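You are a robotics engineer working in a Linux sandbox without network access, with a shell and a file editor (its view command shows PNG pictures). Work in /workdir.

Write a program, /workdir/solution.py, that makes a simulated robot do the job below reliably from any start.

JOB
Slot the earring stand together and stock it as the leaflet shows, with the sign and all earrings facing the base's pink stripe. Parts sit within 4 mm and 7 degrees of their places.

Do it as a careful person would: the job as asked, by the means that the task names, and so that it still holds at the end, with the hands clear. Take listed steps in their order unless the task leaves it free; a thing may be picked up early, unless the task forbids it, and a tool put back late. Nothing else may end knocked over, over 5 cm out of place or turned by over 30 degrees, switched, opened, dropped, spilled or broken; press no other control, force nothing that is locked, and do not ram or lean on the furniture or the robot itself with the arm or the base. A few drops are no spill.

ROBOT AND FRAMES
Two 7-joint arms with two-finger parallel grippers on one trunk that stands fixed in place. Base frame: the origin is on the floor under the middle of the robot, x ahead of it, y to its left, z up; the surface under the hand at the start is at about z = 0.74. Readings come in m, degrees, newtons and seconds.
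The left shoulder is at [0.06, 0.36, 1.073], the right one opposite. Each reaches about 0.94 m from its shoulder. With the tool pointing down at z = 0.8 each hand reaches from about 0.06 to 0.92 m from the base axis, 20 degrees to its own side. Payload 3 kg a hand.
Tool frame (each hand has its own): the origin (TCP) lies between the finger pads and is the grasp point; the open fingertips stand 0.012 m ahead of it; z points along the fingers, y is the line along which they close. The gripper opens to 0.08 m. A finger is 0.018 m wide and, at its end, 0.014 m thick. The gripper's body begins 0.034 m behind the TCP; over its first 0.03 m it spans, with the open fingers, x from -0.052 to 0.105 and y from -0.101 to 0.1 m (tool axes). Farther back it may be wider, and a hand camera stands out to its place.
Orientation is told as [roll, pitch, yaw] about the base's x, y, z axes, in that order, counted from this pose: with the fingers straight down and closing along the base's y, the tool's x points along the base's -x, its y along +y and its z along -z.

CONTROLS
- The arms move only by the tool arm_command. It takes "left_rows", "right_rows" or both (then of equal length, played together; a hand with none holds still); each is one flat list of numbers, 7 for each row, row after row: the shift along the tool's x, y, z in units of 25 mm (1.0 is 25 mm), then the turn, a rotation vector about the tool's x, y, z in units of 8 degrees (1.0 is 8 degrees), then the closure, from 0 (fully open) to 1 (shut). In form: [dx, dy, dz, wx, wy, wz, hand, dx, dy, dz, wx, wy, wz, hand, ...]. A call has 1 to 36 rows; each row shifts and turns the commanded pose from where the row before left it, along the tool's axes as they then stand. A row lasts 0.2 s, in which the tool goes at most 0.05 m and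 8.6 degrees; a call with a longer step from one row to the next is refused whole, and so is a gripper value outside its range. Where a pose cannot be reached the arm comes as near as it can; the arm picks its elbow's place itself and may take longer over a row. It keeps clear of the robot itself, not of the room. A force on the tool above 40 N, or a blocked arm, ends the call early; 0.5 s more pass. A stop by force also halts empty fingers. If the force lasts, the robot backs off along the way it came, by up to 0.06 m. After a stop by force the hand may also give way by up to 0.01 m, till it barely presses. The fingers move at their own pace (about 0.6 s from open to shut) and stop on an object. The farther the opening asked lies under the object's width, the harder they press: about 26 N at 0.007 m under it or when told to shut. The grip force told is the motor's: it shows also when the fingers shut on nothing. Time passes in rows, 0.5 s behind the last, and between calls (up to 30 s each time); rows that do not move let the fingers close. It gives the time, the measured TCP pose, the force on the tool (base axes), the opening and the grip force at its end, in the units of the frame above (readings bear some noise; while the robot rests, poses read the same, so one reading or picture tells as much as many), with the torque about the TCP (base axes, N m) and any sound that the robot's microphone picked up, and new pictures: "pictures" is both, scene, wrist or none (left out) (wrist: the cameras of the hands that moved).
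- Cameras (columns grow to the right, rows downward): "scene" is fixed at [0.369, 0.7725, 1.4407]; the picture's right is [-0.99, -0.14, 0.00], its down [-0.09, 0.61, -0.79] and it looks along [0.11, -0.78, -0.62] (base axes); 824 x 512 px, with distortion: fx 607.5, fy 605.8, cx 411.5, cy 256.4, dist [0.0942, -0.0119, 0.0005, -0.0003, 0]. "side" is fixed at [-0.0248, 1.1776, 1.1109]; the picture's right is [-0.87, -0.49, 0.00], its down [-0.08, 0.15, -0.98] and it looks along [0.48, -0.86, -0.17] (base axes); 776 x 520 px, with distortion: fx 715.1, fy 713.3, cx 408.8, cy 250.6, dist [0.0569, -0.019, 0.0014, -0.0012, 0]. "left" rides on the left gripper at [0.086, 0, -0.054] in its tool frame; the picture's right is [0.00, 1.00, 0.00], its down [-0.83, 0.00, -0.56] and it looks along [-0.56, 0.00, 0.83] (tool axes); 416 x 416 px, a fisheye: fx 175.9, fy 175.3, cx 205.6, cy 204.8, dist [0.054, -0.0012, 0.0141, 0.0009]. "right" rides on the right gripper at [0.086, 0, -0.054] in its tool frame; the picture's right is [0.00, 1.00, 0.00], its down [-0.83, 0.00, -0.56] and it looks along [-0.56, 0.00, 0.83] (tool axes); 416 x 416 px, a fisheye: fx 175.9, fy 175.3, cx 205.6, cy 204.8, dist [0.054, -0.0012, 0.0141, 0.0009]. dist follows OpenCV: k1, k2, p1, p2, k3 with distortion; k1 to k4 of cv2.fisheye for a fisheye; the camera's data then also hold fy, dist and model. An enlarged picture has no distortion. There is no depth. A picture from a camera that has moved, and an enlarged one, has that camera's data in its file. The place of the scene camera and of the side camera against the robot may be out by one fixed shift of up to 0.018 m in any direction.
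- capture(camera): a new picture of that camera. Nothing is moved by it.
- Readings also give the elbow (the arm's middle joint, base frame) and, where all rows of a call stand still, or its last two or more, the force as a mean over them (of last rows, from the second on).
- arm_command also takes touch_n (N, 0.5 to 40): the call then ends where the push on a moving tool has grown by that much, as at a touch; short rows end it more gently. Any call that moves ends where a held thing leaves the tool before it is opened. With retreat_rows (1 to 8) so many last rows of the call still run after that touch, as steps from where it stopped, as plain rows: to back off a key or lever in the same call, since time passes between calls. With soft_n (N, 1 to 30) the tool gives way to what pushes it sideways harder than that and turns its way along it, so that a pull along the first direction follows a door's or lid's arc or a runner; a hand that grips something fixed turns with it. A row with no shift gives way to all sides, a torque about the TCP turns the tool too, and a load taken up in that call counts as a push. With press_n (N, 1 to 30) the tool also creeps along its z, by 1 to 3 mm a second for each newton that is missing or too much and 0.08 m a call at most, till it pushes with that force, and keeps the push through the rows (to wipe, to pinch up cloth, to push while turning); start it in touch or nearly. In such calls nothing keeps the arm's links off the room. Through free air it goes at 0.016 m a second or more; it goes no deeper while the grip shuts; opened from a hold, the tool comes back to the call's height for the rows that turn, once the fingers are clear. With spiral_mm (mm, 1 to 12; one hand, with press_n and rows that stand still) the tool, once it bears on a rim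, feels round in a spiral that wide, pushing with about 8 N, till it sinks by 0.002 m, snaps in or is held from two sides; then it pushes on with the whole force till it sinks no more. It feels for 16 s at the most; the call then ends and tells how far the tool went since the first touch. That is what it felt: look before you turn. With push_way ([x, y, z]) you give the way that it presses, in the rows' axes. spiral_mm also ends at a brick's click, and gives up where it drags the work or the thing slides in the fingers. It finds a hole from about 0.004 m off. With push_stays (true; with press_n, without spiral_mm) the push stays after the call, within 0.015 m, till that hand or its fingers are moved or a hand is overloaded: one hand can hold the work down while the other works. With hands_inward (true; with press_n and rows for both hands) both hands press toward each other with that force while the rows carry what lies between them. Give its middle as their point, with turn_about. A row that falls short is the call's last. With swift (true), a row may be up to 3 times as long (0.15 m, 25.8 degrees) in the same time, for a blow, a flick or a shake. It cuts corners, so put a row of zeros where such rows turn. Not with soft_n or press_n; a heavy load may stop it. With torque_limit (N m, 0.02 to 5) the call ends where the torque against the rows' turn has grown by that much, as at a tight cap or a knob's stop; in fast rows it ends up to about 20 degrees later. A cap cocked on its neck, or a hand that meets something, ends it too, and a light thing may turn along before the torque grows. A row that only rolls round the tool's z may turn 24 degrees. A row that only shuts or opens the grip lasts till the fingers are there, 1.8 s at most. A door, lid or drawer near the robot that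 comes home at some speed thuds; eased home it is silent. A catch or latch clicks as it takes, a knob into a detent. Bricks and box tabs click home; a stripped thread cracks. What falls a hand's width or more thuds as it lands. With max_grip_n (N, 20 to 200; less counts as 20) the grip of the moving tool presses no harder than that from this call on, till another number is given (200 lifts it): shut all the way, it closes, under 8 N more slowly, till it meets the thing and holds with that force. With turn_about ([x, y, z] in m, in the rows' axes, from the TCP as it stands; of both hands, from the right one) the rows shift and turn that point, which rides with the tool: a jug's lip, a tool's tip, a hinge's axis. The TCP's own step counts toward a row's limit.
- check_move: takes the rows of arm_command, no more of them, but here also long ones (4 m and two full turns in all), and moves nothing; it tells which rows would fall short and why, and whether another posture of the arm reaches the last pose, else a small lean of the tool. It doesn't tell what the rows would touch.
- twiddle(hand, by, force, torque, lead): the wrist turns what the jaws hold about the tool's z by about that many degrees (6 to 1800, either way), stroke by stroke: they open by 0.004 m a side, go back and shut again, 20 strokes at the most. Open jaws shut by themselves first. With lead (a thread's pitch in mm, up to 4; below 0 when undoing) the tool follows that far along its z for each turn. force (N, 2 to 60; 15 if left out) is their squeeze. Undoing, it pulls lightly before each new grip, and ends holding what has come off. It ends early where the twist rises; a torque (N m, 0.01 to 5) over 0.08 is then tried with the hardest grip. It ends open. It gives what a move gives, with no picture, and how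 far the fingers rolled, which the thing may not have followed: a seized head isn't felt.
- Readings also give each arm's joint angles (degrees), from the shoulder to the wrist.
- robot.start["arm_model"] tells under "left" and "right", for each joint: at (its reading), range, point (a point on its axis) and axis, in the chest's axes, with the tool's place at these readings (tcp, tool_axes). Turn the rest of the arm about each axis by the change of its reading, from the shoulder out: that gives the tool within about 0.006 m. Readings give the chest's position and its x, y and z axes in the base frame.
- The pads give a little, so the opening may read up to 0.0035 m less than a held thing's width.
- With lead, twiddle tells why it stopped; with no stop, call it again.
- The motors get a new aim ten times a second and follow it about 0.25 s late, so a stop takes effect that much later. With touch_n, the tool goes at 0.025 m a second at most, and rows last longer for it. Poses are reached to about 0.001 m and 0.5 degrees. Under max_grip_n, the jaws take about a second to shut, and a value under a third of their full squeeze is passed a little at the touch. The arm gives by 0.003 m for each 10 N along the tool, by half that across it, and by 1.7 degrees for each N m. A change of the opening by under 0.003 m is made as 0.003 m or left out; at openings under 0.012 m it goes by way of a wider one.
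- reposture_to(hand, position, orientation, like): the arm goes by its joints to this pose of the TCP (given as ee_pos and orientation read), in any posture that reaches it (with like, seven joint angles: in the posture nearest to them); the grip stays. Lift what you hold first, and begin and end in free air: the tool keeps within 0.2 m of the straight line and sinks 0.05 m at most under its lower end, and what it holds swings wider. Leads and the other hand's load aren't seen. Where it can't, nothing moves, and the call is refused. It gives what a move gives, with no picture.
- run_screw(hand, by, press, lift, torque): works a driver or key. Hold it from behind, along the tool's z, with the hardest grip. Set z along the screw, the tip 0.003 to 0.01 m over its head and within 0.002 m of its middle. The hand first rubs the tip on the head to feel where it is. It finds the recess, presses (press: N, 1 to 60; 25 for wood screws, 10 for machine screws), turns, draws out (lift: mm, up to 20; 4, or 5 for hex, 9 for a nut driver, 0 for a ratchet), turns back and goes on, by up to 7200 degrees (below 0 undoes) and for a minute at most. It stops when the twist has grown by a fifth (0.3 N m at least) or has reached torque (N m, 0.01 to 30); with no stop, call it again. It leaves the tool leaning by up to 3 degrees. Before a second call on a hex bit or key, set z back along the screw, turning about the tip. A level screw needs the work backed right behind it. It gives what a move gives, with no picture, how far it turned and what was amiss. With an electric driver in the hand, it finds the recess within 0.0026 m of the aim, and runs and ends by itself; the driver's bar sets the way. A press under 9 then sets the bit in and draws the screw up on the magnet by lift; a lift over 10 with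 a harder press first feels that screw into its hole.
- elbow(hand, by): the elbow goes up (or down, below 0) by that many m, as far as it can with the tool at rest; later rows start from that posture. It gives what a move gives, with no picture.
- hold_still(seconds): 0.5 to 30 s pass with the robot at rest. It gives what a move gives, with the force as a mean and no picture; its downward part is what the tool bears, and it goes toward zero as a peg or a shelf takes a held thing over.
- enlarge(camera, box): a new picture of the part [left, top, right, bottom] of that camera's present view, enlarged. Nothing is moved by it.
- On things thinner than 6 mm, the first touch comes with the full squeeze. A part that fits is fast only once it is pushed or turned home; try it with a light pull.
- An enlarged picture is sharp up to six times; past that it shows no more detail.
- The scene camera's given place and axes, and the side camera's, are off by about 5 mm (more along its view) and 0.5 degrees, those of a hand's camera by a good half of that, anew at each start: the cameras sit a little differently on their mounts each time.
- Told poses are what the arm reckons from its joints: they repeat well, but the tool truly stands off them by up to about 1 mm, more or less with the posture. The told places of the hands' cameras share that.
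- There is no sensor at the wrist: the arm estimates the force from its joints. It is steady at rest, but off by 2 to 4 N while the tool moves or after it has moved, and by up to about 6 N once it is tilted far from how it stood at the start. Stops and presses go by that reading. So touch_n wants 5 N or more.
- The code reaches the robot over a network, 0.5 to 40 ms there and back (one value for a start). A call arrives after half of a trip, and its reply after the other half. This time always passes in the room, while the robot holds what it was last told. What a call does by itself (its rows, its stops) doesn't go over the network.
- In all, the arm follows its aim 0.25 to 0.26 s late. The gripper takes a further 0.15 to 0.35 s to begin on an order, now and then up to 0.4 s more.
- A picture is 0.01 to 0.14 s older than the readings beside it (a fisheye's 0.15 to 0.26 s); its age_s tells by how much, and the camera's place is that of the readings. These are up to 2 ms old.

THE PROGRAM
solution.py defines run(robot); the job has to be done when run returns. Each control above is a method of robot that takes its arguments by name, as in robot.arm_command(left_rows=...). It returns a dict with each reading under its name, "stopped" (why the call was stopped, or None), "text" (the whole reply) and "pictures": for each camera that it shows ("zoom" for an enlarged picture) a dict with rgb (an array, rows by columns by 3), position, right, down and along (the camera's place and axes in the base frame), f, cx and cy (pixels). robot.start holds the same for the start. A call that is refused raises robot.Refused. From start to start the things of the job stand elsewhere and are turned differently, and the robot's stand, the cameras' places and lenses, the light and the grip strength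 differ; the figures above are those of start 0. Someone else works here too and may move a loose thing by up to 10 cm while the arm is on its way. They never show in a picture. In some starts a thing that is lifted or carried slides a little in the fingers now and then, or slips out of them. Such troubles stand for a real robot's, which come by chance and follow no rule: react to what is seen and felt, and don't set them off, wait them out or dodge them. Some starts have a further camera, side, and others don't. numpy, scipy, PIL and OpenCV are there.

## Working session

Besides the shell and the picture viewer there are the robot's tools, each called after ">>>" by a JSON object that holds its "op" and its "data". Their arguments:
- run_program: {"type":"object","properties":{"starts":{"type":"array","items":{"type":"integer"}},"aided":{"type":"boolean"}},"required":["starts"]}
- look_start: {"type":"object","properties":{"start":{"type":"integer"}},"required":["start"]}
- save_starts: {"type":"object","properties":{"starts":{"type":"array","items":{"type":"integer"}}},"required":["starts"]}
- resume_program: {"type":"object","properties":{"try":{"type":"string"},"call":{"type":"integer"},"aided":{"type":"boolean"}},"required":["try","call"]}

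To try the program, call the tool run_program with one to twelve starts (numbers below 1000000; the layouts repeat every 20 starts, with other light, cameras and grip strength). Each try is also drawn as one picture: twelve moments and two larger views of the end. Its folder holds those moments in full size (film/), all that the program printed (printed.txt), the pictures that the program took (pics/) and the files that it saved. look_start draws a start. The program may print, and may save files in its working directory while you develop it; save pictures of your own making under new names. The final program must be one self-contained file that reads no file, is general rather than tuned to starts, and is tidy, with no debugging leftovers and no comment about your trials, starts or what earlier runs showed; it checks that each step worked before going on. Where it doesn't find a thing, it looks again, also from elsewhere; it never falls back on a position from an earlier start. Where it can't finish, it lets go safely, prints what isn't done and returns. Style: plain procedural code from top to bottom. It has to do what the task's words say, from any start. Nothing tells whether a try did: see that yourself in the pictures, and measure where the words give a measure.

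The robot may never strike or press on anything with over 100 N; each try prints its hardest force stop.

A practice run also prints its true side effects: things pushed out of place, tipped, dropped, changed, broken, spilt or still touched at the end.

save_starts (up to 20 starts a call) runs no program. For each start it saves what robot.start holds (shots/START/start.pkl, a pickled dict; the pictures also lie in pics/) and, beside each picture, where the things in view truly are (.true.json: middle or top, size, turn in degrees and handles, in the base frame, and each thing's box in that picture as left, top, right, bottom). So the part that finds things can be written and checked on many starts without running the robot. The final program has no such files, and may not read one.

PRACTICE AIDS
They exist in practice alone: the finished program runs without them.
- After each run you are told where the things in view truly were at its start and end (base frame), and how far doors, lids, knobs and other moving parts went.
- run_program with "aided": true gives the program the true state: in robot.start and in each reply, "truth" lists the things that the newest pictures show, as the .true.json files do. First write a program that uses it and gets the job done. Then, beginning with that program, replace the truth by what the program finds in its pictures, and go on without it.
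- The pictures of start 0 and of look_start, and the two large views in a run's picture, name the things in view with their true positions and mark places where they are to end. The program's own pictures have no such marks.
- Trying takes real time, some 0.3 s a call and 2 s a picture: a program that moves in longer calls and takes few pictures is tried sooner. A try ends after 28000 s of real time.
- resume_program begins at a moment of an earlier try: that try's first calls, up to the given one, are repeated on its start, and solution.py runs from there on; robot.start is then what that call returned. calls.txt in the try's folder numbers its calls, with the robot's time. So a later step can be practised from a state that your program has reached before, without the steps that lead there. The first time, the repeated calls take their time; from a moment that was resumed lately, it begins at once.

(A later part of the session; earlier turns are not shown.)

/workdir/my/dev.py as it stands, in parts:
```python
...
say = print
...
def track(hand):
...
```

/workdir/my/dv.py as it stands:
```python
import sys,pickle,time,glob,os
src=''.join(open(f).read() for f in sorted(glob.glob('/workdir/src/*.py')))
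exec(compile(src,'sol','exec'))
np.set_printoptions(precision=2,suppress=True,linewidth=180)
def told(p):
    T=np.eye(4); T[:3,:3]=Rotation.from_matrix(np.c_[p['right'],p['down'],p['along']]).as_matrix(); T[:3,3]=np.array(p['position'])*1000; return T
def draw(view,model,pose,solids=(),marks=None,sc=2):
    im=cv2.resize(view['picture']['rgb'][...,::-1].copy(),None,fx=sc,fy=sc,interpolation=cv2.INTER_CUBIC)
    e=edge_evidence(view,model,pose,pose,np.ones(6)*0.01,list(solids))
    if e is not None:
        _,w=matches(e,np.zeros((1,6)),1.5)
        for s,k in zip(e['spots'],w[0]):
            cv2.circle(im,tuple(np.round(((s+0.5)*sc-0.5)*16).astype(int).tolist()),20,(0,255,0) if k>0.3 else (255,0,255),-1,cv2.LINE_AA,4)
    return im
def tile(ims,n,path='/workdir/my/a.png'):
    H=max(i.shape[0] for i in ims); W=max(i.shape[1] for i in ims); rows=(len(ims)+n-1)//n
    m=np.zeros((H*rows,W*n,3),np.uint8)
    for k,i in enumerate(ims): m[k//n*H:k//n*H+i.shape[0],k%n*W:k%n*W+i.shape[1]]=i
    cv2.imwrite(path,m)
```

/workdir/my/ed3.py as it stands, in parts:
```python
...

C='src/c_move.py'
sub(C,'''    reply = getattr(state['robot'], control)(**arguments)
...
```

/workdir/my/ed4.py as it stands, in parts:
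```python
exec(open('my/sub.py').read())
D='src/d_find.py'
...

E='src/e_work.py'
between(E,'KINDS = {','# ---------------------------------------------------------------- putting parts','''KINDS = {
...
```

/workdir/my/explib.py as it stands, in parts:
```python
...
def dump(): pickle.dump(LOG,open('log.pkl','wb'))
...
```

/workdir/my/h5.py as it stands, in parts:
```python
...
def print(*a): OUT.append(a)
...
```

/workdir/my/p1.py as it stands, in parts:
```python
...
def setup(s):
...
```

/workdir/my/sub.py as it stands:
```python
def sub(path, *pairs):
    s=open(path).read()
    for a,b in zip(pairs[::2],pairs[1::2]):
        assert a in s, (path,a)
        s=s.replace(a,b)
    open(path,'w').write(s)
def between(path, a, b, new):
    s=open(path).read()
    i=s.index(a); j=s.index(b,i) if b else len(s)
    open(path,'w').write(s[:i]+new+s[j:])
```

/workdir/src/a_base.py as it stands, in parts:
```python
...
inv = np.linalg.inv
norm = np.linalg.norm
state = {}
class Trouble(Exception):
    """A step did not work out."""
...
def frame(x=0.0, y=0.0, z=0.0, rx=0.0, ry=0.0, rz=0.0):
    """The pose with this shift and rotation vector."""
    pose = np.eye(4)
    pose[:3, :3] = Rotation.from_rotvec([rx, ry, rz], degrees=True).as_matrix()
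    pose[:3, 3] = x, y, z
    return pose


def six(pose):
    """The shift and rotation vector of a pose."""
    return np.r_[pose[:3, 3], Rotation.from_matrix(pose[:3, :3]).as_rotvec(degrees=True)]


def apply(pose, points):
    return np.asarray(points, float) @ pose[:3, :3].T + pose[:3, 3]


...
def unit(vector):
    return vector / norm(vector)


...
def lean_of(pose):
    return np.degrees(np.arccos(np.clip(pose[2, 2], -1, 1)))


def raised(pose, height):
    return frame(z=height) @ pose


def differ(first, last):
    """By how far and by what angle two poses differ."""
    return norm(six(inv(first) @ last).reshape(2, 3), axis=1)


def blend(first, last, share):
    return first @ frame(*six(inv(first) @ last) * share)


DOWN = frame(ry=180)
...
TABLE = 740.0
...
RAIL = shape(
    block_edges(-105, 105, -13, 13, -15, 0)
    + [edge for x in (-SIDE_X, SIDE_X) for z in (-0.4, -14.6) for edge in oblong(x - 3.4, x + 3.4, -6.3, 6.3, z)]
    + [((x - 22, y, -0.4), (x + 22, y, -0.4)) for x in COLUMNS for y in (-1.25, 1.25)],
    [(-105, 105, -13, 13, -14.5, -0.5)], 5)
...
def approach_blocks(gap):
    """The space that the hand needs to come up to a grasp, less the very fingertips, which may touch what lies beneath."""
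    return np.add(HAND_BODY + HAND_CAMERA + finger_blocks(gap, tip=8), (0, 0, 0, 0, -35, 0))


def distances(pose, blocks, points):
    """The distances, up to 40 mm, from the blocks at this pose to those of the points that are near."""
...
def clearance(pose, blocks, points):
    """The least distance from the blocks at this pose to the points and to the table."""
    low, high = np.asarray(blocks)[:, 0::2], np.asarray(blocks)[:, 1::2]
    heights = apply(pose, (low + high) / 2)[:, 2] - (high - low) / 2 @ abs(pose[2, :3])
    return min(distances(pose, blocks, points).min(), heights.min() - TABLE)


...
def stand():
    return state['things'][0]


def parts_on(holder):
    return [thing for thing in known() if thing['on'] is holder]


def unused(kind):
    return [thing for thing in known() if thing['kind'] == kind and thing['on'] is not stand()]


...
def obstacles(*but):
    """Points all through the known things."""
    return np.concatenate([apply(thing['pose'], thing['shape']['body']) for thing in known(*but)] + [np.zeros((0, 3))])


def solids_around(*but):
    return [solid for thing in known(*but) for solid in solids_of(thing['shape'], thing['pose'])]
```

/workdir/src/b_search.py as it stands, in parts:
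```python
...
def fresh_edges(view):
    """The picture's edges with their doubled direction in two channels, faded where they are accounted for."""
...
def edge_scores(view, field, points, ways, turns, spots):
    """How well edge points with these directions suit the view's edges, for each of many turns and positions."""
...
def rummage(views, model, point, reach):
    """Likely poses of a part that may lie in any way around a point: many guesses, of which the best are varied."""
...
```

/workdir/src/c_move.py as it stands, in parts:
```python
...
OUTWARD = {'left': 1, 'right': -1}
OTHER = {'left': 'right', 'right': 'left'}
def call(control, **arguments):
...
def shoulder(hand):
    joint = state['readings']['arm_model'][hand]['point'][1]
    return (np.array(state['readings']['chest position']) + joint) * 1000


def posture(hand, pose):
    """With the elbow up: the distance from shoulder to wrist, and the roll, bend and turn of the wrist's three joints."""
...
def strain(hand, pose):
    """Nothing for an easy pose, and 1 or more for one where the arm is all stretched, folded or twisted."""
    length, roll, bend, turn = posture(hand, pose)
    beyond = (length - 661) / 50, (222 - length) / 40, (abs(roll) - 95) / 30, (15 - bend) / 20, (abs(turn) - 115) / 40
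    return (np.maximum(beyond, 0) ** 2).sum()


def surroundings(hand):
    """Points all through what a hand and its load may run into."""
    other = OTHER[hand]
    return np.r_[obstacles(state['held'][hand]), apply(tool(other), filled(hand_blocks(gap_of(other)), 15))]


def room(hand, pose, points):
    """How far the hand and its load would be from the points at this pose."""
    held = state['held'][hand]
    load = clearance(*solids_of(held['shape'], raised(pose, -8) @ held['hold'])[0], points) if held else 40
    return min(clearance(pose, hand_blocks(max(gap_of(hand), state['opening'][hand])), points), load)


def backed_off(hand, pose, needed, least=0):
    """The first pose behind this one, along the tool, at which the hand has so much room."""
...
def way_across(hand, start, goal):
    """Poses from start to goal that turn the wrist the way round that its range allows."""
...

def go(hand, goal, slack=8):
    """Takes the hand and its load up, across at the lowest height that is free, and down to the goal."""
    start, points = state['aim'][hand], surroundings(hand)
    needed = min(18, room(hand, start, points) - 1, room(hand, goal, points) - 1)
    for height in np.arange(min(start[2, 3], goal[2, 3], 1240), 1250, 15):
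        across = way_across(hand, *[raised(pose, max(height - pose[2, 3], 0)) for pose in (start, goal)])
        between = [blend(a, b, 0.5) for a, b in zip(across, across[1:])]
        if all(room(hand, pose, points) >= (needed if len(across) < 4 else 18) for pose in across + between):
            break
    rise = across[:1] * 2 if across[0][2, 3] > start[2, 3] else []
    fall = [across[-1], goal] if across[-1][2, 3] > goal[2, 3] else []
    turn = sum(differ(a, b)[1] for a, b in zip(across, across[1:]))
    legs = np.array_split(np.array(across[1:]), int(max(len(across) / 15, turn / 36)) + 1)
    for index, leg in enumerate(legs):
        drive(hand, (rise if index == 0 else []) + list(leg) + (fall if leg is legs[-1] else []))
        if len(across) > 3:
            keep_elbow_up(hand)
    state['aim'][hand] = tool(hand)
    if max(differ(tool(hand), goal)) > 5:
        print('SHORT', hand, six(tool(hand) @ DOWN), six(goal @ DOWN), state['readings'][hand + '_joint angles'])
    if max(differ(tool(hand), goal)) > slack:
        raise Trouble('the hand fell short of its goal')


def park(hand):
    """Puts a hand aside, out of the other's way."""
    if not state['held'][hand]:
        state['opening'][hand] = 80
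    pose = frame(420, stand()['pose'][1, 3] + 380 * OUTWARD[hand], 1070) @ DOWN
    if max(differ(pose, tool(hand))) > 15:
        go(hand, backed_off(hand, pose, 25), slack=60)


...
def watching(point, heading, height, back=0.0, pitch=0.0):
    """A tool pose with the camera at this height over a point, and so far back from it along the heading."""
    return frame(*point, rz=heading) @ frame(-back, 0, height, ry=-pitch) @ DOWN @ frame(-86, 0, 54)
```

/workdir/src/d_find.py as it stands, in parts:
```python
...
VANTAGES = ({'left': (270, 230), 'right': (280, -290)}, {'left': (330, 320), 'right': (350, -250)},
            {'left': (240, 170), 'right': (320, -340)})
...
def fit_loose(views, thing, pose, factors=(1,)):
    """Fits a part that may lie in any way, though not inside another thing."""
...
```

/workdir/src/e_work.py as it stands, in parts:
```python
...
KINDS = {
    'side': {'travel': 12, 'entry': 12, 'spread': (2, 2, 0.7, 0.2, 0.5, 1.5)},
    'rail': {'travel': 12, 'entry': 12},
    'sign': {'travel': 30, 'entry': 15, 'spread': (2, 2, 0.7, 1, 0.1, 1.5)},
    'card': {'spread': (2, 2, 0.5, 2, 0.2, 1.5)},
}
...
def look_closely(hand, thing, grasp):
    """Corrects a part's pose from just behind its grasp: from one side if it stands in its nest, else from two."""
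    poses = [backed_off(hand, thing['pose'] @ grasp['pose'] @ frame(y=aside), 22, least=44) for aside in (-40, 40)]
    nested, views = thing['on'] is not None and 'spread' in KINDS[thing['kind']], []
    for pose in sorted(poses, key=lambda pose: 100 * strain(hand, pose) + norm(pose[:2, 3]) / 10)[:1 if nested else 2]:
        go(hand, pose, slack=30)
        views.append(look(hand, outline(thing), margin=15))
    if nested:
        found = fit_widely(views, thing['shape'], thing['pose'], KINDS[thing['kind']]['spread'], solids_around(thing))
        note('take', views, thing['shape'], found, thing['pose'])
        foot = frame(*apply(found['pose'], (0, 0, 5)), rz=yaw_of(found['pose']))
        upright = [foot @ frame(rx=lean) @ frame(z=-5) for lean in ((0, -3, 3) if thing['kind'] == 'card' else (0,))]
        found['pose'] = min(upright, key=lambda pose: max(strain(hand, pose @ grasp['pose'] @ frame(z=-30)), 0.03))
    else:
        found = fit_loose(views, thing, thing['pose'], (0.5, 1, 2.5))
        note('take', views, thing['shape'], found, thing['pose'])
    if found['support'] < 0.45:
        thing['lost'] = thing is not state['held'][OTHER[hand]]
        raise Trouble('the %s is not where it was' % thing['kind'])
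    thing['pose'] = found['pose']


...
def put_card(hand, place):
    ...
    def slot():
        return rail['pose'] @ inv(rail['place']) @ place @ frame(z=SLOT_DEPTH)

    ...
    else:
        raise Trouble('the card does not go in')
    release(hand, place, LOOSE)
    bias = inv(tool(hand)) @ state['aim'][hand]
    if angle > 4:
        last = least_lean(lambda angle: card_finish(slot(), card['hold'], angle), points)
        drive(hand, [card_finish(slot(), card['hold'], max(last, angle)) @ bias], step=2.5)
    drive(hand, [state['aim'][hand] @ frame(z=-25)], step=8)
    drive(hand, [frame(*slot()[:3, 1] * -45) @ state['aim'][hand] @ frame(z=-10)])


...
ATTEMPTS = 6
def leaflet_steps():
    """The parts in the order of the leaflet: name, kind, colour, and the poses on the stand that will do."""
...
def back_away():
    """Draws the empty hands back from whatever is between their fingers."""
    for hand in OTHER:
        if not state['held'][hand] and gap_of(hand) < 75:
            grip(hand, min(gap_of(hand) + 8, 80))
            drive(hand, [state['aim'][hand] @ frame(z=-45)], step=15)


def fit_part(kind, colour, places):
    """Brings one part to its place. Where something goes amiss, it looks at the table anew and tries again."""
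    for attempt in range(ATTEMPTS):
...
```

View /workdir/my/a.png

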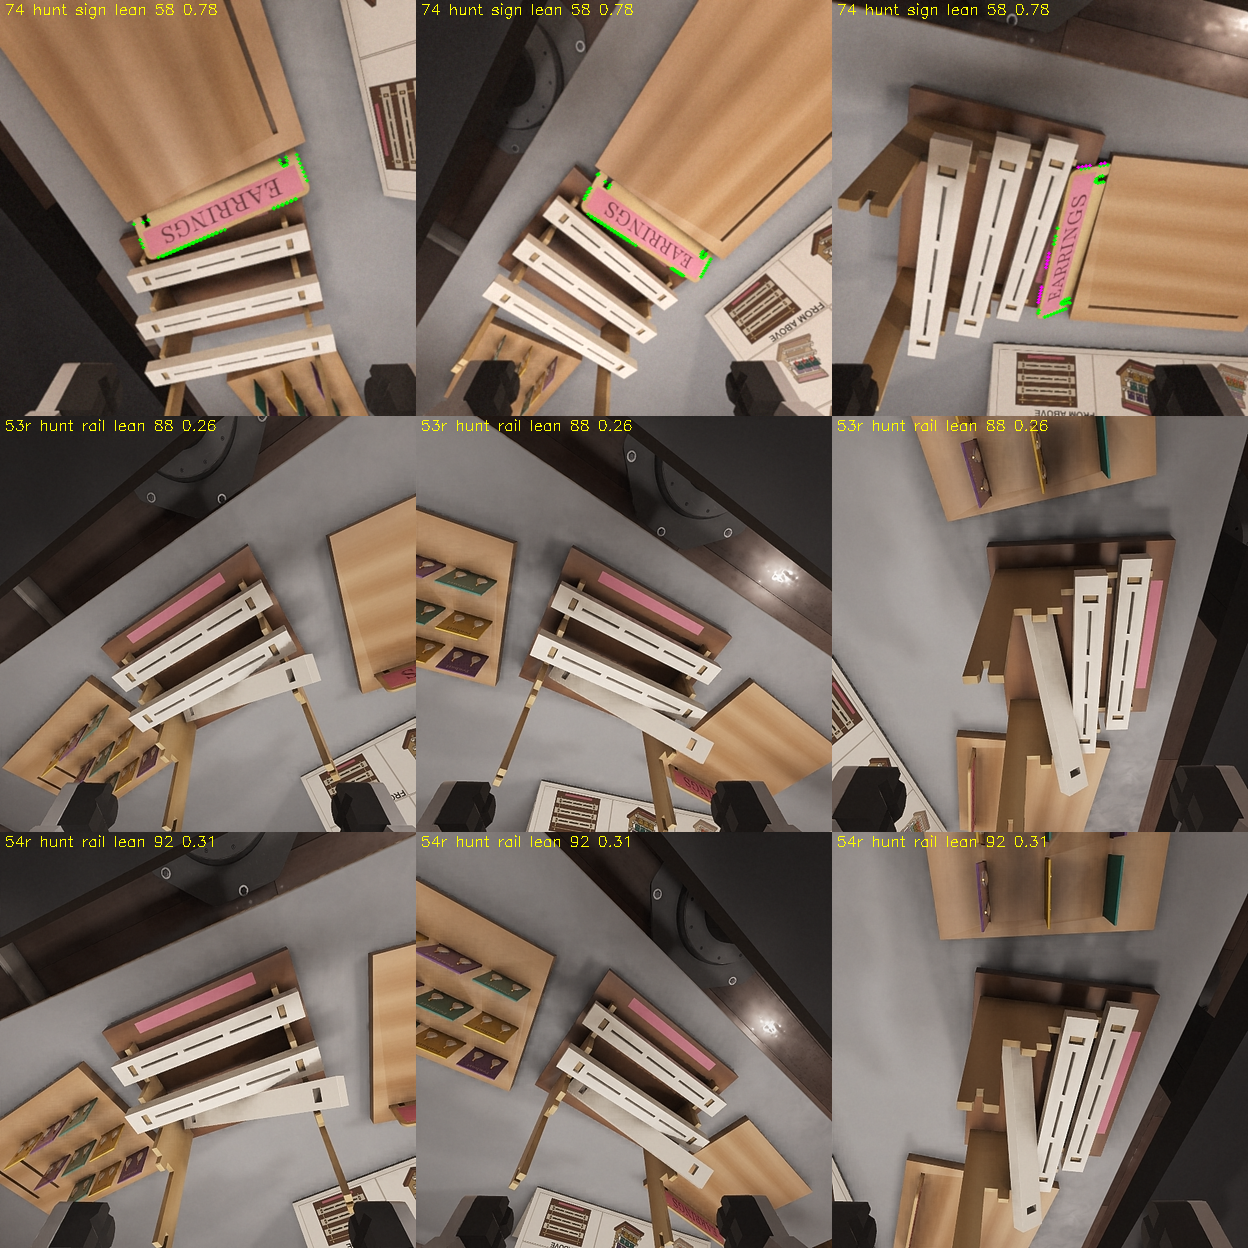

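```bash
cd /workdir; cat my/h5.py; cat > my/q1.py <<'E'
exec(open('my/dv.py').read())
for run,f,kind,step in (('022_start103','trouble75','sign',5),('022_start111','trouble39','side',1)):
    fs=sorted(glob.glob('runs/%s/trouble*.pkl'%run),key=lambda f:int(f.split('trouble')[1][:-4]))
    state.update(pickle.load(open(fs[-3],'rb')))
    thing=unused(kind)[0]; grasps=state['grasps'][kind]
    print(run,len(grasps),six(thing['pose']))
    pts=obstacles(thing)
    rows=[]
    for g in grasps:
        goal=thing['pose']@g['pose']; lean=lean_of(goal@DOWN)
        if lean<75:
            fr=clearance(goal,approach_blocks(g['opening']),pts)
            n=(distances(goal,approach_blocks(g['opening']),pts)<1).sum()
            rows.append((round(fr,1),-n,round(lean),g['width'],six(g['pose']@DOWN).round(0).tolist()))
    for r in sorted(rows,reverse=True)[:12]: print('  ',r)
E
python3 my/q1.py
```

```text
# replay logged hunts: h5.py RUNGLOB
exec(open('my/dv.py').read()); exec(open('my/dev.py').read())
OUT=[]
def print(*a): OUT.append(a)
from multiprocessing import Pool
MID={'side':(0,9,81.5),'rail':(0,0,-7.5),'sign':(0,0,26),'card':(0,0,29)}
NAME={'side':'stepped side','rail':'card rail','sign':'header sign','card':'display card'}
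M={'side':SIDE,'rail':RAIL,'sign':SIGN,'card':CARD,'base':BASE,'card tray':CARD_TRAY,'sign tray':SIGN_TRAY,'leaflet':LEAFLET}
D=[]
for g in sys.argv[1:]:
  for d in sorted(glob.glob('runs/%s*'%g)):
    if not os.path.exists(d+'/log.pkl'): continue
    L=pickle.load(open(d+'/log.pkl','rb')); T=sorted(int(f.split('trouble')[-1][:-4]) for f in glob.glob(d+'/trouble*.pkl'))
    for i,l in enumerate(L):
        before=[t for t in T if t<=i]
        if l['tag'].startswith('hunt') and before: D.append((d,i,l,before[-1]))
def one(k):
    d,i,l,t=D[k]; t0=time.time(); st=pickle.load(open(d+'/trouble%d.pkl'%t,'rb')); kind=l['tag'].split()[1]
    for x in st['things']: x.update(shape=M[x['kind']]); x.setdefault('fallen',False)
    lost=[x for x in st['things'] if x['lost'] and x['kind']==kind] or [min([x for x in st['things'] if x['kind']==kind],key=lambda x:norm(x['pose'][:3,3]-l['pose'][:3,3]))]
    thing=lost[0]; thing['lost']=True
    state.update(st); state['chance']=np.random.default_rng(k)
    n=len(parts_on(stand())); views=[{a:b for a,b in v.items() if a!='known'} for v in l['views']]
    find_part(views,thing,apply(thing['pose'],thing['shape']['middle']),150,leaflet_steps()[n][3])
    b=LOG[-1]; c=apply(b['pose'],MID[kind])
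    tr=[x for x in l['truth'] if NAME[kind] in x['name']]
    t=min(tr,key=lambda t:norm(c-np.array(t['centre'])*1000)) if tr else {'centre':(0,0,0),'tilt':-1}
    return '%s #%d %s %s err %.0f tilt %d/%d %s'%(d[5:],i,kind,'LOST' if thing['lost'] else 'seat' if thing['on'] else 'ok',norm(c-np.array(t['centre'])*1000),t['tilt'],lean_of(b['pose']),[o[1] for o in OUT if o[0]=='  merits'][-1])
with Pool(2) as p:
    for s in p.map(one,range(len(D)),1): say(s)
022_start103 814 [ 409.91  110.25  747.03   -8.     86.66 -154.26]
   (np.float64(0.0), np.int64(-22), 31, 52, [65.0, -10.0, 26.0, 90.0, -0.0, -0.0])
   (np.float64(0.0), np.int64(-22), 31, 52, [65.0, -10.0, 26.0, -0.0, 127.0, -127.0])
   (np.float64(-0.1), np.int64(-24), 32, 52, [67.0, -10.0, 26.0, 90.0, 9.0, 9.0])
   (np.float64(-0.1), np.int64(-24), 32, 52, [67.0, -10.0, 26.0, -13.0, 121.0, -121.0])
   (np.float64(-1.0), np.int64(-23), 31, 52, [35.0, -10.0, 26.0, 90.0, -0.0, -0.0])
   (np.float64(-1.0), np.int64(-23), 31, 52, [35.0, -10.0, 26.0, -0.0, 127.0, -127.0])
   (np.float64(-1.1), np.int64(-24), 31, 52, [65.0, -8.0, 26.0, 90.0, -0.0, -0.0])
   (np.float64(-1.1), np.int64(-24), 31, 52, [65.0, -8.0, 26.0, -0.0, 127.0, -127.0])
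   (np.float64(-1.1), np.int64(-28), 34, 52, [63.0, -10.0, 26.0, 90.0, -9.0, -9.0])
   (np.float64(-1.1), np.int64(-28), 34, 52, [63.0, -10.0, 26.0, -13.0, -121.0, 121.0])
   (np.float64(-1.7), np.int64(-25), 32, 52, [37.0, -10.0, 26.0, 90.0, 9.0, 9.0])
   (np.float64(-1.7), np.int64(-25), 32, 52, [37.0, -10.0, 26.0, -13.0, 121.0, -121.0])
022_start111 297 [ 568.22 -348.08  761.65  -57.65  -75.8   -57.43]
   (np.float64(0.0), np.int64(-1), 42, 32, [7.0, -53.0, 16.0, -44.0, 99.0, -99.0])
   (np.float64(0.0), np.int64(-10), 54, 32, [6.0, -54.0, 16.0, -35.0, 107.0, -107.0])
   (np.float64(0.0), np.int64(-10), 54, 32, [5.0, -52.0, 16.0, -35.0, 107.0, -107.0])
   (np.float64(0.0), np.int64(-79), 18, 24, [10.0, 72.0, 127.0, 146.0, 0.0, 106.0])
   (np.float64(0.0), np.int64(-79), 18, 24, [10.0, 72.0, 127.0, 0.0, 108.0, 0.0])
   (np.float64(0.0), np.int64(-80), 30, 24, [9.0, 72.0, 125.0, 0.0, 120.0, 0.0])
   (np.float64(0.0), np.int64(-91), 18, 24, [8.0, 72.0, 128.0, 146.0, 0.0, 106.0])
   (np.float64(0.0), np.int64(-91), 18, 24, [8.0, 72.0, 128.0, 0.0, 108.0, 0.0])
   (np.float64(0.0), np.int64(-95), 6, 24, [10.0, 72.0, 156.0, 0.0, 84.0, 0.0])
   (np.float64(0.0), np.int64(-95), 6, 24, [10.0, 72.0, 154.0, 134.0, 0.0, 120.0])
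   (np.float64(0.0), np.int64(-95), 6, 24, [10.0, 72.0, 154.0, 0.0, 96.0, 0.0])
   (np.float64(0.0), np.int64(-97), 30, 24, [7.0, 72.0, 126.0, 0.0, 120.0, 0.0])
```

```bash
cd /workdir; python3 - <<'E'
import glob,re,numpy as np
np.set_printoptions(suppress=True,precision=0,linewidth=170)
for d in sorted(glob.glob('runs/02*/track.txt')):
    A=[]
    for l in open(d):
        m=re.findall(r'\[([^\]]*)\]',l)
        if len(m)<4: continue
        A.append([float(x) for x in m[2].split(',')]+[float(x) for x in m[3].split()])
    A=np.array(A); print(d[5:-10],'min',A.min(0)[:10],'max',A.max(0)[:10])
E
grep -n "" runs/022_start107/calls.txt | awk '{ if ($0 ~ /40[3-9]\.|41[0-9]\./) print }' | cut -c1-140 | head -14
```

```text
020_start73 min [ -17.  -59.  -40.   93.  -58.   16. -185.  248.  -83.   17.] max [ 60.  42.  22. 169.  88.  72.  74. 604.  72.  72.]
020_start88 min [  -9.  -60. -112.  105.  -57.    5. -125.  206.  -67.    4.] max [111.  31.  36. 174.  43.  76.  68. 560.  60.  76.]
021_start100 min [-12. -59. -20. 105. -20.  35. -91. 246.  -1.  35.] max [ 57.  26.  37. 169.  14.  76.  83. 559.  23.  76.]
021_start101 min [ -33.  -59.  -27.   56.  -83.    8. -192.  231.  -67.   11.] max [ 57.  51.  88. 170.  76. 135.  97. 695.  69. 113.]
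021_start109 min [ -14.  -59.  -28.   86.  -55.    8. -169.  216.  -54.    8.] max [ 56.  28.  30. 172.  54.  84.  72. 627.  59.  84.]
021_start114 min [ -10.  -61.  -25.   82.  -26.   12. -140.  248.  -65.   14.] max [ 46.  37.  28. 169.  54.  85.  79. 637.  23.  84.]
022_start100 min [ -28.  -59.  -22.   94.  -39.   12. -159.  250.  -85.   12.] max [ 56.  46.  63. 168.  90.  76.  80. 597.  67.  70.]
022_start103 min [ -25.  -88.  -27.  114.  -50.   10. -146.  195.  -95.   10.] max [ 53.  22.  72. 174.  90.  95.  92. 525.  68.  80.]
022_start107 min [ -22.  -64. -150.  113. -165.  -33. -208.  178.  -67.   16.] max [165.  38.  30. 173.  70.  73.  67. 529. 115.  72.]
022_start111 min [ -16.  -61.  -32.  114.  -22.   36. -144.  247.   -1.   36.] max [ 45.  24.  24. 169.  17.  68.  78. 521.  24.  68.]
022_start116 min [ -34.  -59.  -33.   44.  -16.   19. -156.  249.  -85.   19.] max [ 56.  66.  38. 168.  89.  79.  80. 712.  66.  80.]
022_start118 min [-32. -60. -32.  89. -72.  12. -96. 236. -69.  15.] max [ 58.  28.  62. 170.  25.  74.  76. 617.  52.  73.]
332:332 403.6 s arm_command
333:333 404.7 s arm_command
334:334 405.8 s arm_command
335:335 409.6 s arm_command
336:336 410.4 s elbow
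337:337 411.1 s arm_command
338:338 411.9 s elbow
339:339 412.7 s arm_command
340:340 413.5 s elbow
341:341 414.2 s arm_command
342:342 415.0 s elbow
343:343 415.8 s arm_command
344:344 416.6 s elbow
345:345 417.3 s arm_command
```

```bash
cd /workdir; cp -r src my/src_022; python3 - <<'E'
exec(open('my/sub.py').read())
between('src/c_move.py','def go(hand, goal, slack=8):','def park(hand):','''def unfolded(hand, way, ends):
    """The poses of a way, each moved away from the shoulder as far as the arm needs so as not to fold up."""
    lengths, poses = [posture(hand, end)[0] for end in ends], []
    for pose in way:
        least = min(250, *(length + differ(end, pose)[0] / 3 - 1 for length, end in zip(lengths, ends)))
        away = frame(*unit((apply(pose, (0, 0, -207)) - shoulder(hand)) * (1, 1, 0)) * 3)
        while posture(hand, pose)[0] < least:
            pose = away @ pose
        poses.append(pose)
    return poses


def go(hand, goal, slack=8):
    """Takes the hand and its load up, across at the lowest height that is free, and down to the goal."""
    start, points = state['aim'][hand], surroundings(hand)
    needed = min(18, room(hand, start, points) - 1, room(hand, goal, points) - 1)
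    for height in np.arange(min(start[2, 3], goal[2, 3], 1240), 1250, 15):
        first, last = (raised(pose, max(height - pose[2, 3], 0)) for pose in (start, goal))
        across = unfolded(hand, way_across(hand, first, last), (start, goal))
        between = [blend(a, b, 0.5) for a, b in zip(across, across[1:])]
        if all(room(hand, pose, points) >= (needed if len(across) < 4 else 18) for pose in across + between):
            break
    rise, fall = (unfolded(hand, way_across(hand, a, b), (start, goal)) if a[2, 3] != b[2, 3] else []
                  for a, b in ((start, first), (last, goal)))
    turn = sum(differ(a, b)[1] for a, b in zip(across, across[1:]))
    legs = [list(leg) for leg in np.array_split(np.array(across[1:]), int(max(len(across) / 15, turn / 36)) + 1)]
    legs[0] = rise[1:] + rise[-1:] + legs[0]
    legs[-1] += fall
    for leg in legs:
        drive(hand, leg)
        if len(across) > 3:
            keep_elbow_up(hand)
    state['aim'][hand] = tool(hand)
    if max(differ(tool(hand), goal)) > 5:
        print('SHORT', hand, six(tool(hand) @ DOWN), six(goal @ DOWN), state['readings'][hand + '_joint angles'])
    if max(differ(tool(hand), goal)) > slack:
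        raise Trouble('the hand fell short of its goal')


def untangle(hand):
    """Brings an arm that has twisted itself up back into its usual posture."""
    usual = [0, -17, 0, 145, 0, 55, 0]
    if any(abs(np.subtract(state['readings'][hand + '_joint angles'], usual)) > (100, 90, 100, 140, 140, 120, 220)):
        drive(hand, [raised(tool(hand), max(1050 - tool(hand)[2, 3], 0))])
        call('reposture_to', hand=hand, position=[0.42, 0.33 * OUTWARD[hand], 1.1], orientation=[0, 0, 0], like=usual)
        state['aim'][hand] = tool(hand)


''')
sub('src/e_work.py','''            drive(hand, [state['aim'][hand] @ frame(z=-45)], step=15)


def fit_part''','''            drive(hand, [state['aim'][hand] @ frame(z=-45)], step=15)
        untangle(hand)


def fit_part''')
E
cat > my/kin.py <<'E'
# kinematic dry run of the whole job: kin.py starts...
exec(open('my/p1.py').read().split("def one(s)")[0])
REC=[]
def tool(hand): return state['aim'][hand]
def gap_of(hand):
    t=state['held'][hand] or state.get('gripped',{}).get(hand)
    return state['opening'][hand] if state['opening'][hand]>0 else state['w']
def drive(hand,poses,step=45,touch=None):
    import inspect
    who=inspect.stack()[1].function+'<'+inspect.stack()[2].function
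    pts=surroundings(hand) if who.startswith('go') else None
    for pose in poses:
        start=state['aim'][hand]; n=int(np.ceil(max(*differ(start,pose)/(15,8),1)))
        for k in range(n):
            p=blend(start,pose,(k+1)/n); REC.append((hand,who,strain(hand,p),posture(hand,p),room(hand,p,pts) if pts is not None else 40,six(p@DOWN),len(parts_on(stand()))))
        state['aim'][hand]=pose; state['rows']+=max(differ(start,pose)/(step,8))
        if state['held'][hand]: state['held'][hand]['pose']=pose@state['held'][hand]['hold']
    return False
def keep_elbow_up(hand): pass
def look(*a,**k): return {}
def fit(views,model,pose,*a,**k): return {'pose':pose,'support':1,'count':99}
def note(*a): pass
def check_hold(hand): pass
def locate_stand(*a): pass
def check_seated(*a): pass
def save(*a): pass
plain_take=take
def take(hand,thing,grasp):
    state['w']=grasp['width']-0.4; plain_take(hand,thing,grasp)
def one(s):
    base=setup(s); REC.clear(); t0=time.time()
    state['aim']={h:watching((*VANTAGES[0][h],TABLE),0,375) for h in OTHER}; state['opening']={h:80 for h in OTHER}; state['rows']=0
    for t in state['things']:
        t['home']=t['pose']
        if t['kind'] in('card','side'): t['on']=state['things'][1]; t['place']=inv(t['on']['pose'])@t['pose']
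        if t['kind']=='sign': t['on']=state['things'][2]; t['place']=np.eye(4)
    global ATTEMPTS; ATTEMPTS=1; msg=''
    try:
        for st in leaflet_steps(): fit_part(*st[1:])
    except Trouble as e: msg='TROUBLE %s'%e
    w=max(REC,key=lambda r:r[2]); m=min(REC,key=lambda r:r[4])
    return '%d %s strain %.2f %s %s n%d %s | minlen %.0f | room %.1f %s n%d | rows %d t%.0f'%(s,msg,w[2],w[0],w[1],w[6],np.round(w[3]),min(r[3][0] for r in REC),m[4],m[1],m[6],state['rows'],time.time()-t0)
if __name__=='__main__':
    with Pool(2) as p:
        for l in p.imap(one,list(map(int,sys.argv[1:])),1): say(l,flush=True)
E
OMP_NUM_THREADS=1 python3 my/kin.py $(seq 0 19)
```

```text
0  strain 0.08 right put_card<fit_part n15 [335. -44.   9. -20.] | minlen 243 | room 4.9 go<hover n12 | rows 668 t18
1  strain 0.07 right grip<take n14 [280.   0.  10.  48.] | minlen 233 | room 4.9 go<hover n13 | rows 676 t18
2  strain 0.18 right put_card<fit_part n12 [359. -79.   7. -48.] | minlen 215 | room 4.9 go<hover n13 | rows 692 t16
3  strain 1.23 right go<hover n1 [ 262.   31.   34. -159.] | minlen 219 | room 4.9 go<hover n14 | rows 921 t20
4  strain 0.45 right go<take n1 [566.  -0.  53. 142.] | minlen 302 | room 4.9 go<hover n14 | rows 938 t19
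5  strain 0.04 left go<hover n5 [672.  -0.  72. -13.] | minlen 303 | room 4.9 go<hover n14 | rows 680 t15
6  strain 0.22 right grip<take n8 [227.   0.   6.  45.] | minlen 221 | room 4.9 go<hover n14 | rows 687 t17
7  strain 0.30 left go<look_closely n4 [200.  37.  18.  17.] | minlen 200 | room 4.9 go<hover n13 | rows 694 t16
8  strain 0.11 right take<take n10 [261.   0.   8.  45.] | minlen 214 | room 4.9 go<hover n12 | rows 685 t16
9  strain 0.16 right take<take n14 [245.   0.   7.  44.] | minlen 220 | room 4.9 go<hover n14 | rows 692 t16
10  strain 0.07 right go<hover n0 [674.  -0.  82. -84.] | minlen 233 | room 4.9 go<hover n12 | rows 677 t16
11  strain 1.87 right go<hover n11 [ 623.   11.   78. -170.] | minlen 222 | room 4.9 go<hover n14 | rows 1065 t19
12  strain 0.07 left go<hover n5 [675. -11.  64. -13.] | minlen 304 | room 4.9 go<hover n12 | rows 670 t15
13  strain 0.35 right put_card<fit_part n10 [394.  37.  31. 139.] | minlen 304 | room 4.9 go<hover n13 | rows 887 t17
14  strain 0.09 left take<take n4 [339.  -0.   9. -39.] | minlen 263 | room 4.9 go<hover n12 | rows 706 t15
15  strain 0.19 right go<take n1 [414.   0.  43. 132.] | minlen 228 | room 4.9 go<hover n13 | rows 950 t19
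16  strain 0.27 left go<hover n5 [687. -24.  64. -29.] | minlen 305 | room 4.9 go<hover n13 | rows 711 t16
17  strain 0.06 left go<hover n4 [673.  -0.  69. -12.] | minlen 304 | room 4.9 go<hover n12 | rows 694 t15
18  strain 0.82 right put_card<fit_part n15 [186. -37.  17. -28.] | minlen 186 | room 1.6 go<hover n11 | rows 718 t17
19  strain 0.31 right go<hover n1 [ 458.   15.   51. -137.] | minlen 307 | room 4.9 go<hover n13 | rows 904 t18
```

```bash
cd /workdir; cat > my/q2.py <<'E'
exec(open('my/kin.py').read().split("if __name__")[0])
for s,n in ((11,11),(3,1),(18,15),(7,4)):
    say(one(s))
    R=[r for r in REC if r[6]==n]; k=int(np.argmax([r[2] for r in R]))
    for r in R[max(k-12,0):k+16:3]: say('  ',r[1],round(r[2],2),np.round(r[3]),r[5].round(0))
E
python3 my/q2.py
```

```text
11  strain 1.87 right go<hover n11 [ 623.   11.   78. -170.] | minlen 222 | room 4.9 go<hover n14 | rows 1065 t22
   go<hover 0.0 [514.   5.  62. -80.] [ 486.   -4. 1001.   -1.    8.    1.]
   go<hover 0.0 [ 541.    7.   66. -102.] [ 489.   25. 1001.   -3.   10.  -20.]
   go<hover 0.06 [ 568.    8.   70. -125.] [ 492.   54. 1001.   -6.   12.  -41.]
   go<hover 0.64 [ 595.    9.   74. -147.] [ 495.   83. 1001.   -9.   12.  -62.]
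   go<hover 1.87 [ 623.   11.   78. -170.] [ 498.  112. 1001.  -14.   12.  -83.]
   go<hover 1.83 [ 618.   11.   75. -169.] [498. 112. 978. -14.  12. -83.]
   go<hover 1.79 [ 612.   11.   72. -168.] [498. 112. 943. -14.  12. -83.]
   go<hover 1.74 [ 608.   11.   68. -168.] [498. 112. 908. -14.  12. -83.]
   settle_on<put_card 1.72 [ 607.   11.   66. -167.] [498. 112. 889. -14.  12. -83.]
   put_card<fit_part 1.7 [ 606.   12.   65. -167.] [498. 112. 880. -14.  12. -83.]
3  strain 1.23 right go<hover n1 [ 262.   31.   34. -159.] | minlen 219 | room 4.9 go<hover n14 | rows 921 t22
   go<hover 0.0 [ 309.   20.   56. -113.] [ 372. -195. 1017.   10.   14.  -58.]
   go<hover 0.05 [ 293.   23.   52. -124.] [ 355. -165. 1018.   12.   15.  -66.]
   go<hover 0.27 [ 280.   26.   47. -136.] [ 338. -135. 1018.   14.   16.  -75.]
   go<hover 0.66 [ 269.   28.   41. -148.] [ 321. -105. 1018.   17.   17.  -83.]
   go<hover 1.23 [ 262.   31.   34. -159.] [ 304.  -75. 1018.   19.   19.  -91.]
   go<hover 1.03 [ 255.   35.   29. -156.] [304. -75. 993.  19.  19. -91.]
   go<hover 0.63 [ 251.   45.   22. -147.] [304. -75. 956.  19.  19. -91.]
   settle_on<put 0.32 [ 256.   55.   18. -138.] [304. -75. 932.  19.  19. -91.]
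   put<fit_part 0.17 [ 261.   62.   17. -132.] [304. -75. 920.  19.  19. -91.]
18  strain 0.82 right put_card<fit_part n15 [186. -37.  17. -28.] | minlen 186 | room 1.6 go<hover n11 | rows 718 t19
   grip<release 0.17 [258. -72.   7. -52.] [ 313. -152.  845.   -9.   -9.   92.]
   put_card<fit_part 0.02 [225. -45.  12. -29.] [ 317. -152.  876.  -10.  -10.   92.]
   put_card<fit_part 0.45 [195. -39.  15. -28.] [ 281. -153.  884.  -10.  -10.   92.]
7  strain 0.30 left go<look_closely n4 [200.  37.  18.  17.] | minlen 200 | room 4.9 go<hover n13 | rows 694 t17
   go<look_closely 0.0 [255.  20.  34.  -3.] [353. 232. 882.  10.   9. -92.]
   go<look_closely 0.0 [256.  26.  27.   1.] [353. 232. 847.  10.   9. -92.]
   go<look_closely 0.0 [265.  35.  20.   9.] [353. 232. 812.  10.   9. -92.]
   go<look_closely 0.0 [232.  37.  19.  13.] [313. 233. 812.  10.   9. -92.]
   go<look_closely 0.3 [200.  37.  18.  17.] [273. 235. 812.  10.   9. -92.]
   go<take 0.0 [239.  44.  17.  18.] [313. 236. 799.  10.   9. -92.]
   take<take 0.01 [267.  67.  14.  37.] [313. 242. 769.  10.   9. -92.]
   take<take 0.0 [246.  52.  15.  24.] [313. 242. 787.  10.   9. -92.]
   go<hover 0.0 [247.  34.  21.  10.] [332. 230. 816.  10.   9. -92.]
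   go<hover 0.0 [250.  24.  28.   2.] [342. 224. 852.  10.   9. -92.]
```

```bash
cd /workdir; python3 - <<'E'
exec(open('my/sub.py').read())
sub('src/e_work.py','''    drive(hand, [frame(*slot()[:3, 1] * -45) @ state['aim'][hand] @ frame(z=-10)])
''','''    drive(hand, [slot() @ frame(0, -55, 36) @ state['grasps']['card'][0]['pose']])
''',
'''    poses = [backed_off(hand, thing['pose'] @ grasp['pose'] @ frame(y=aside), 22, least=44) for aside in (-40, 40)]
    nested, views = thing['on'] is not None and 'spread' in KINDS[thing['kind']], []
    for pose in sorted(poses, key=lambda pose: 100 * strain(hand, pose) + norm(pose[:2, 3]) / 10)[:1 if nested else 2]:
''','''    nested, options, views = thing['on'] is not None and 'spread' in KINDS[thing['kind']], [], []
    for aside in (-40, 40) if nested else (-40, 40, 0):
        pose = backed_off(hand, thing['pose'] @ grasp['pose'] @ frame(y=aside), 22, least=44)
        options.append((100 * strain(hand, pose) + norm(pose[:2, 3]) / 10 - abs(aside) / 4, pose))
    for _, pose in sorted(options, key=lambda option: option[0])[:1 if nested else 2]:
''')
sub('src/e_work.py',"state['grasps']['card'][0]['pose']","card['grasp']['pose']")
sub('my/kin.py',"if who.startswith('go') else None","if who.startswith('go') or (who.startswith('put_card') and step==45) else None")
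E
OMP_NUM_THREADS=1 python3 my/kin.py 18 7 8 6 0 11 3 2
```

```text
18  strain 0.21 right take<take n11 [230.   0.   6.  44.] | minlen 206 | room 1.6 go<hover n11 | rows 728 t20
7  strain 0.14 right take<take n14 [250.   0.   7.  32.] | minlen 222 | room 4.9 go<hover n13 | rows 705 t19
8  strain 0.11 right take<take n10 [261.   0.   8.  45.] | minlen 214 | room 4.9 go<hover n12 | rows 695 t17
6  strain 0.22 right grip<take n8 [227.   0.   6.  45.] | minlen 221 | room 4.9 go<hover n14 | rows 696 t17
0  strain 0.08 right put_card<fit_part n15 [335. -44.   9. -20.] | minlen 243 | room 4.9 go<hover n12 | rows 681 t16
11  strain 2.17 right put_card<fit_part n12 [ 589.   -0.   52. -174.] | minlen 222 | room 4.9 go<hover n14 | rows 1078 t20
3  strain 1.23 right go<hover n1 [ 262.   31.   34. -159.] | minlen 219 | room 4.9 go<hover n14 | rows 927 t21
2  strain 0.18 right put_card<fit_part n12 [359. -79.   7. -48.] | minlen 215 | room 4.9 go<hover n13 | rows 703 t17
```

```bash
cd /workdir; python3 - <<'E'
exec(open('my/sub.py').read())
between('src/c_move.py','def unfolded(hand, way, ends):','def go(hand','''def unfolded(hand, way, ends, points):
    """The poses of a way, each moved away from the shoulder, where there is room, till the arm need not fold up."""
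    lengths, poses = [posture(hand, end)[0] for end in ends], []
    for pose in way:
        least = min(250, *(length + differ(end, pose)[0] / 3 - 1 for length, end in zip(lengths, ends)))
        away = frame(*unit((apply(pose, (0, 0, -207)) - shoulder(hand)) * (1, 1, 0)) * 3)
        while posture(hand, pose)[0] < least and room(hand, away @ pose, points) > 15:
            pose = away @ pose
        poses.append(pose)
    return poses


''')
sub('src/c_move.py',"(start, goal))\n        between","(start, goal), points)\n        between","(start, goal)) if a[2, 3]","(start, goal), points) if a[2, 3]")
E
OMP_NUM_THREADS=1 python3 my/kin.py 18 7 8 6
```

```text
18  strain 0.21 right take<take n11 [230.   0.   6.  44.] | minlen 206 | room 4.9 go<hover n13 | rows 728 t21
7  strain 0.14 right take<take n14 [250.   0.   7.  32.] | minlen 222 | room 4.9 go<hover n13 | rows 705 t18
8  strain 0.11 right take<take n10 [261.   0.   8.  45.] | minlen 214 | room 4.9 go<hover n12 | rows 695 t17
6  strain 0.22 right grip<take n8 [227.   0.   6.  45.] | minlen 219 | room 4.9 go<hover n14 | rows 696 t17
```

```bash
cd /workdir; cat > my/q3.py <<'E'
exec(open('my/dv.py').read()); exec(open('my/dev.py').read())
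def print(*a): pass
d='runs/022_start118'; L=pickle.load(open(d+'/log.pkl','rb'))
state.update(pickle.load(open(d+'/trouble47.pkl','rb')) if os.path.exists(d+'/trouble47.pkl') else pickle.load(open(sorted(glob.glob(d+'/trouble*'))[1],'rb')))
thing=[t for t in state['things'] if t['lost']][0]; say(six(thing['pose']))
views=L[53]['views']; rng=np.random.default_rng(0); best=None
for k in range(60):
    p=frame(396,-77,822,rz=-77)@frame(ry=rng.choice([-1,1])*rng.uniform(20,45))@frame(rx=180+rng.choice([-1,1])*rng.uniform(10,50))@frame(z=7.5)
    f=fit_loose(views,thing,p,(1,))
    if best is None or (f['support']-0.3)*f['count']>(best['support']-0.3)*best['count']: best=f
say(best['support'],best['count'],len(RAIL['points']),apply(best['pose'],RAIL['middle']),lean_of(best['pose']),best['pose'].round(2))
pickle.dump(best['pose'],open('my/true118.pkl','wb'))
tile([draw(v,RAIL,best['pose'],solids_around(),sc=1) for v in views]+[(np.repeat(v['known'][...,None],3,2)*120+v['picture']['rgb'][...,::-1]//2).astype(np.uint8) for v in views],3)
fields=[fresh_edges(v) for v in views]
pts=(RAIL['points']-RAIL['middle']).astype(np.float32); ways=RAIL['ways'].astype(np.float32)
def sc(p,blur): return sum(edge_scores(v,cv2.GaussianBlur(f,(0,0),blur).view(np.complex64)[...,0],pts,ways,p[None,:3,:3],apply(p,RAIL['middle'])[None]) for v,f in zip(views,fields))[0]
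say('true',[round(float(sc(best['pose'],b)),3) for b in (6,4,2,1.3)])
for seed in range(2):
  state['chance']=np.random.default_rng(seed)
  for p in rummage(views,RAIL,apply(thing['pose'],RAIL['middle']),150)[:5]: say(apply(p,RAIL['middle']).round(0),round(lean_of(p)),[round(float(sc(p,b)),3) for b in (6,4,2,1.3)])
E
python3 my/q3.py
```

```text
[409.42 -96.58 939.79  -0.02  -0.02 -88.3 ]
0.8304601347165195 224 296 [397.19 -76.77 821.36] 132.4231529934167 [[  0.2   -0.81   0.55 400.67]
 [ -0.86   0.12   0.49 -73.64]
 [ -0.46  -0.57  -0.67 817.08]
 [  0.     0.     0.     1.  ]]
true [0.25, 0.303, 0.465, 0.593]
[ 237. -190.  754.] 92 [0.326, 0.444, 0.752, 0.958]
[237. -96. 753.] 91 [0.332, 0.445, 0.736, 0.927]
[225. -33. 781.] 89 [0.371, 0.487, 0.763, 0.935]
[224. -17. 805.] 89 [0.363, 0.481, 0.763, 0.927]
[225. -83. 753.] 90 [0.353, 0.456, 0.718, 0.895]
[238. -41. 754.] 91 [0.354, 0.466, 0.754, 0.946]
[237.   1. 782.] 90 [0.345, 0.452, 0.735, 0.918]
[237. -16. 778.] 91 [0.343, 0.447, 0.732, 0.921]
[224.  -7. 780.] 92 [0.388, 0.506, 0.77, 0.917]
[225. -90. 778.] 90 [0.326, 0.43, 0.686, 0.849]
```

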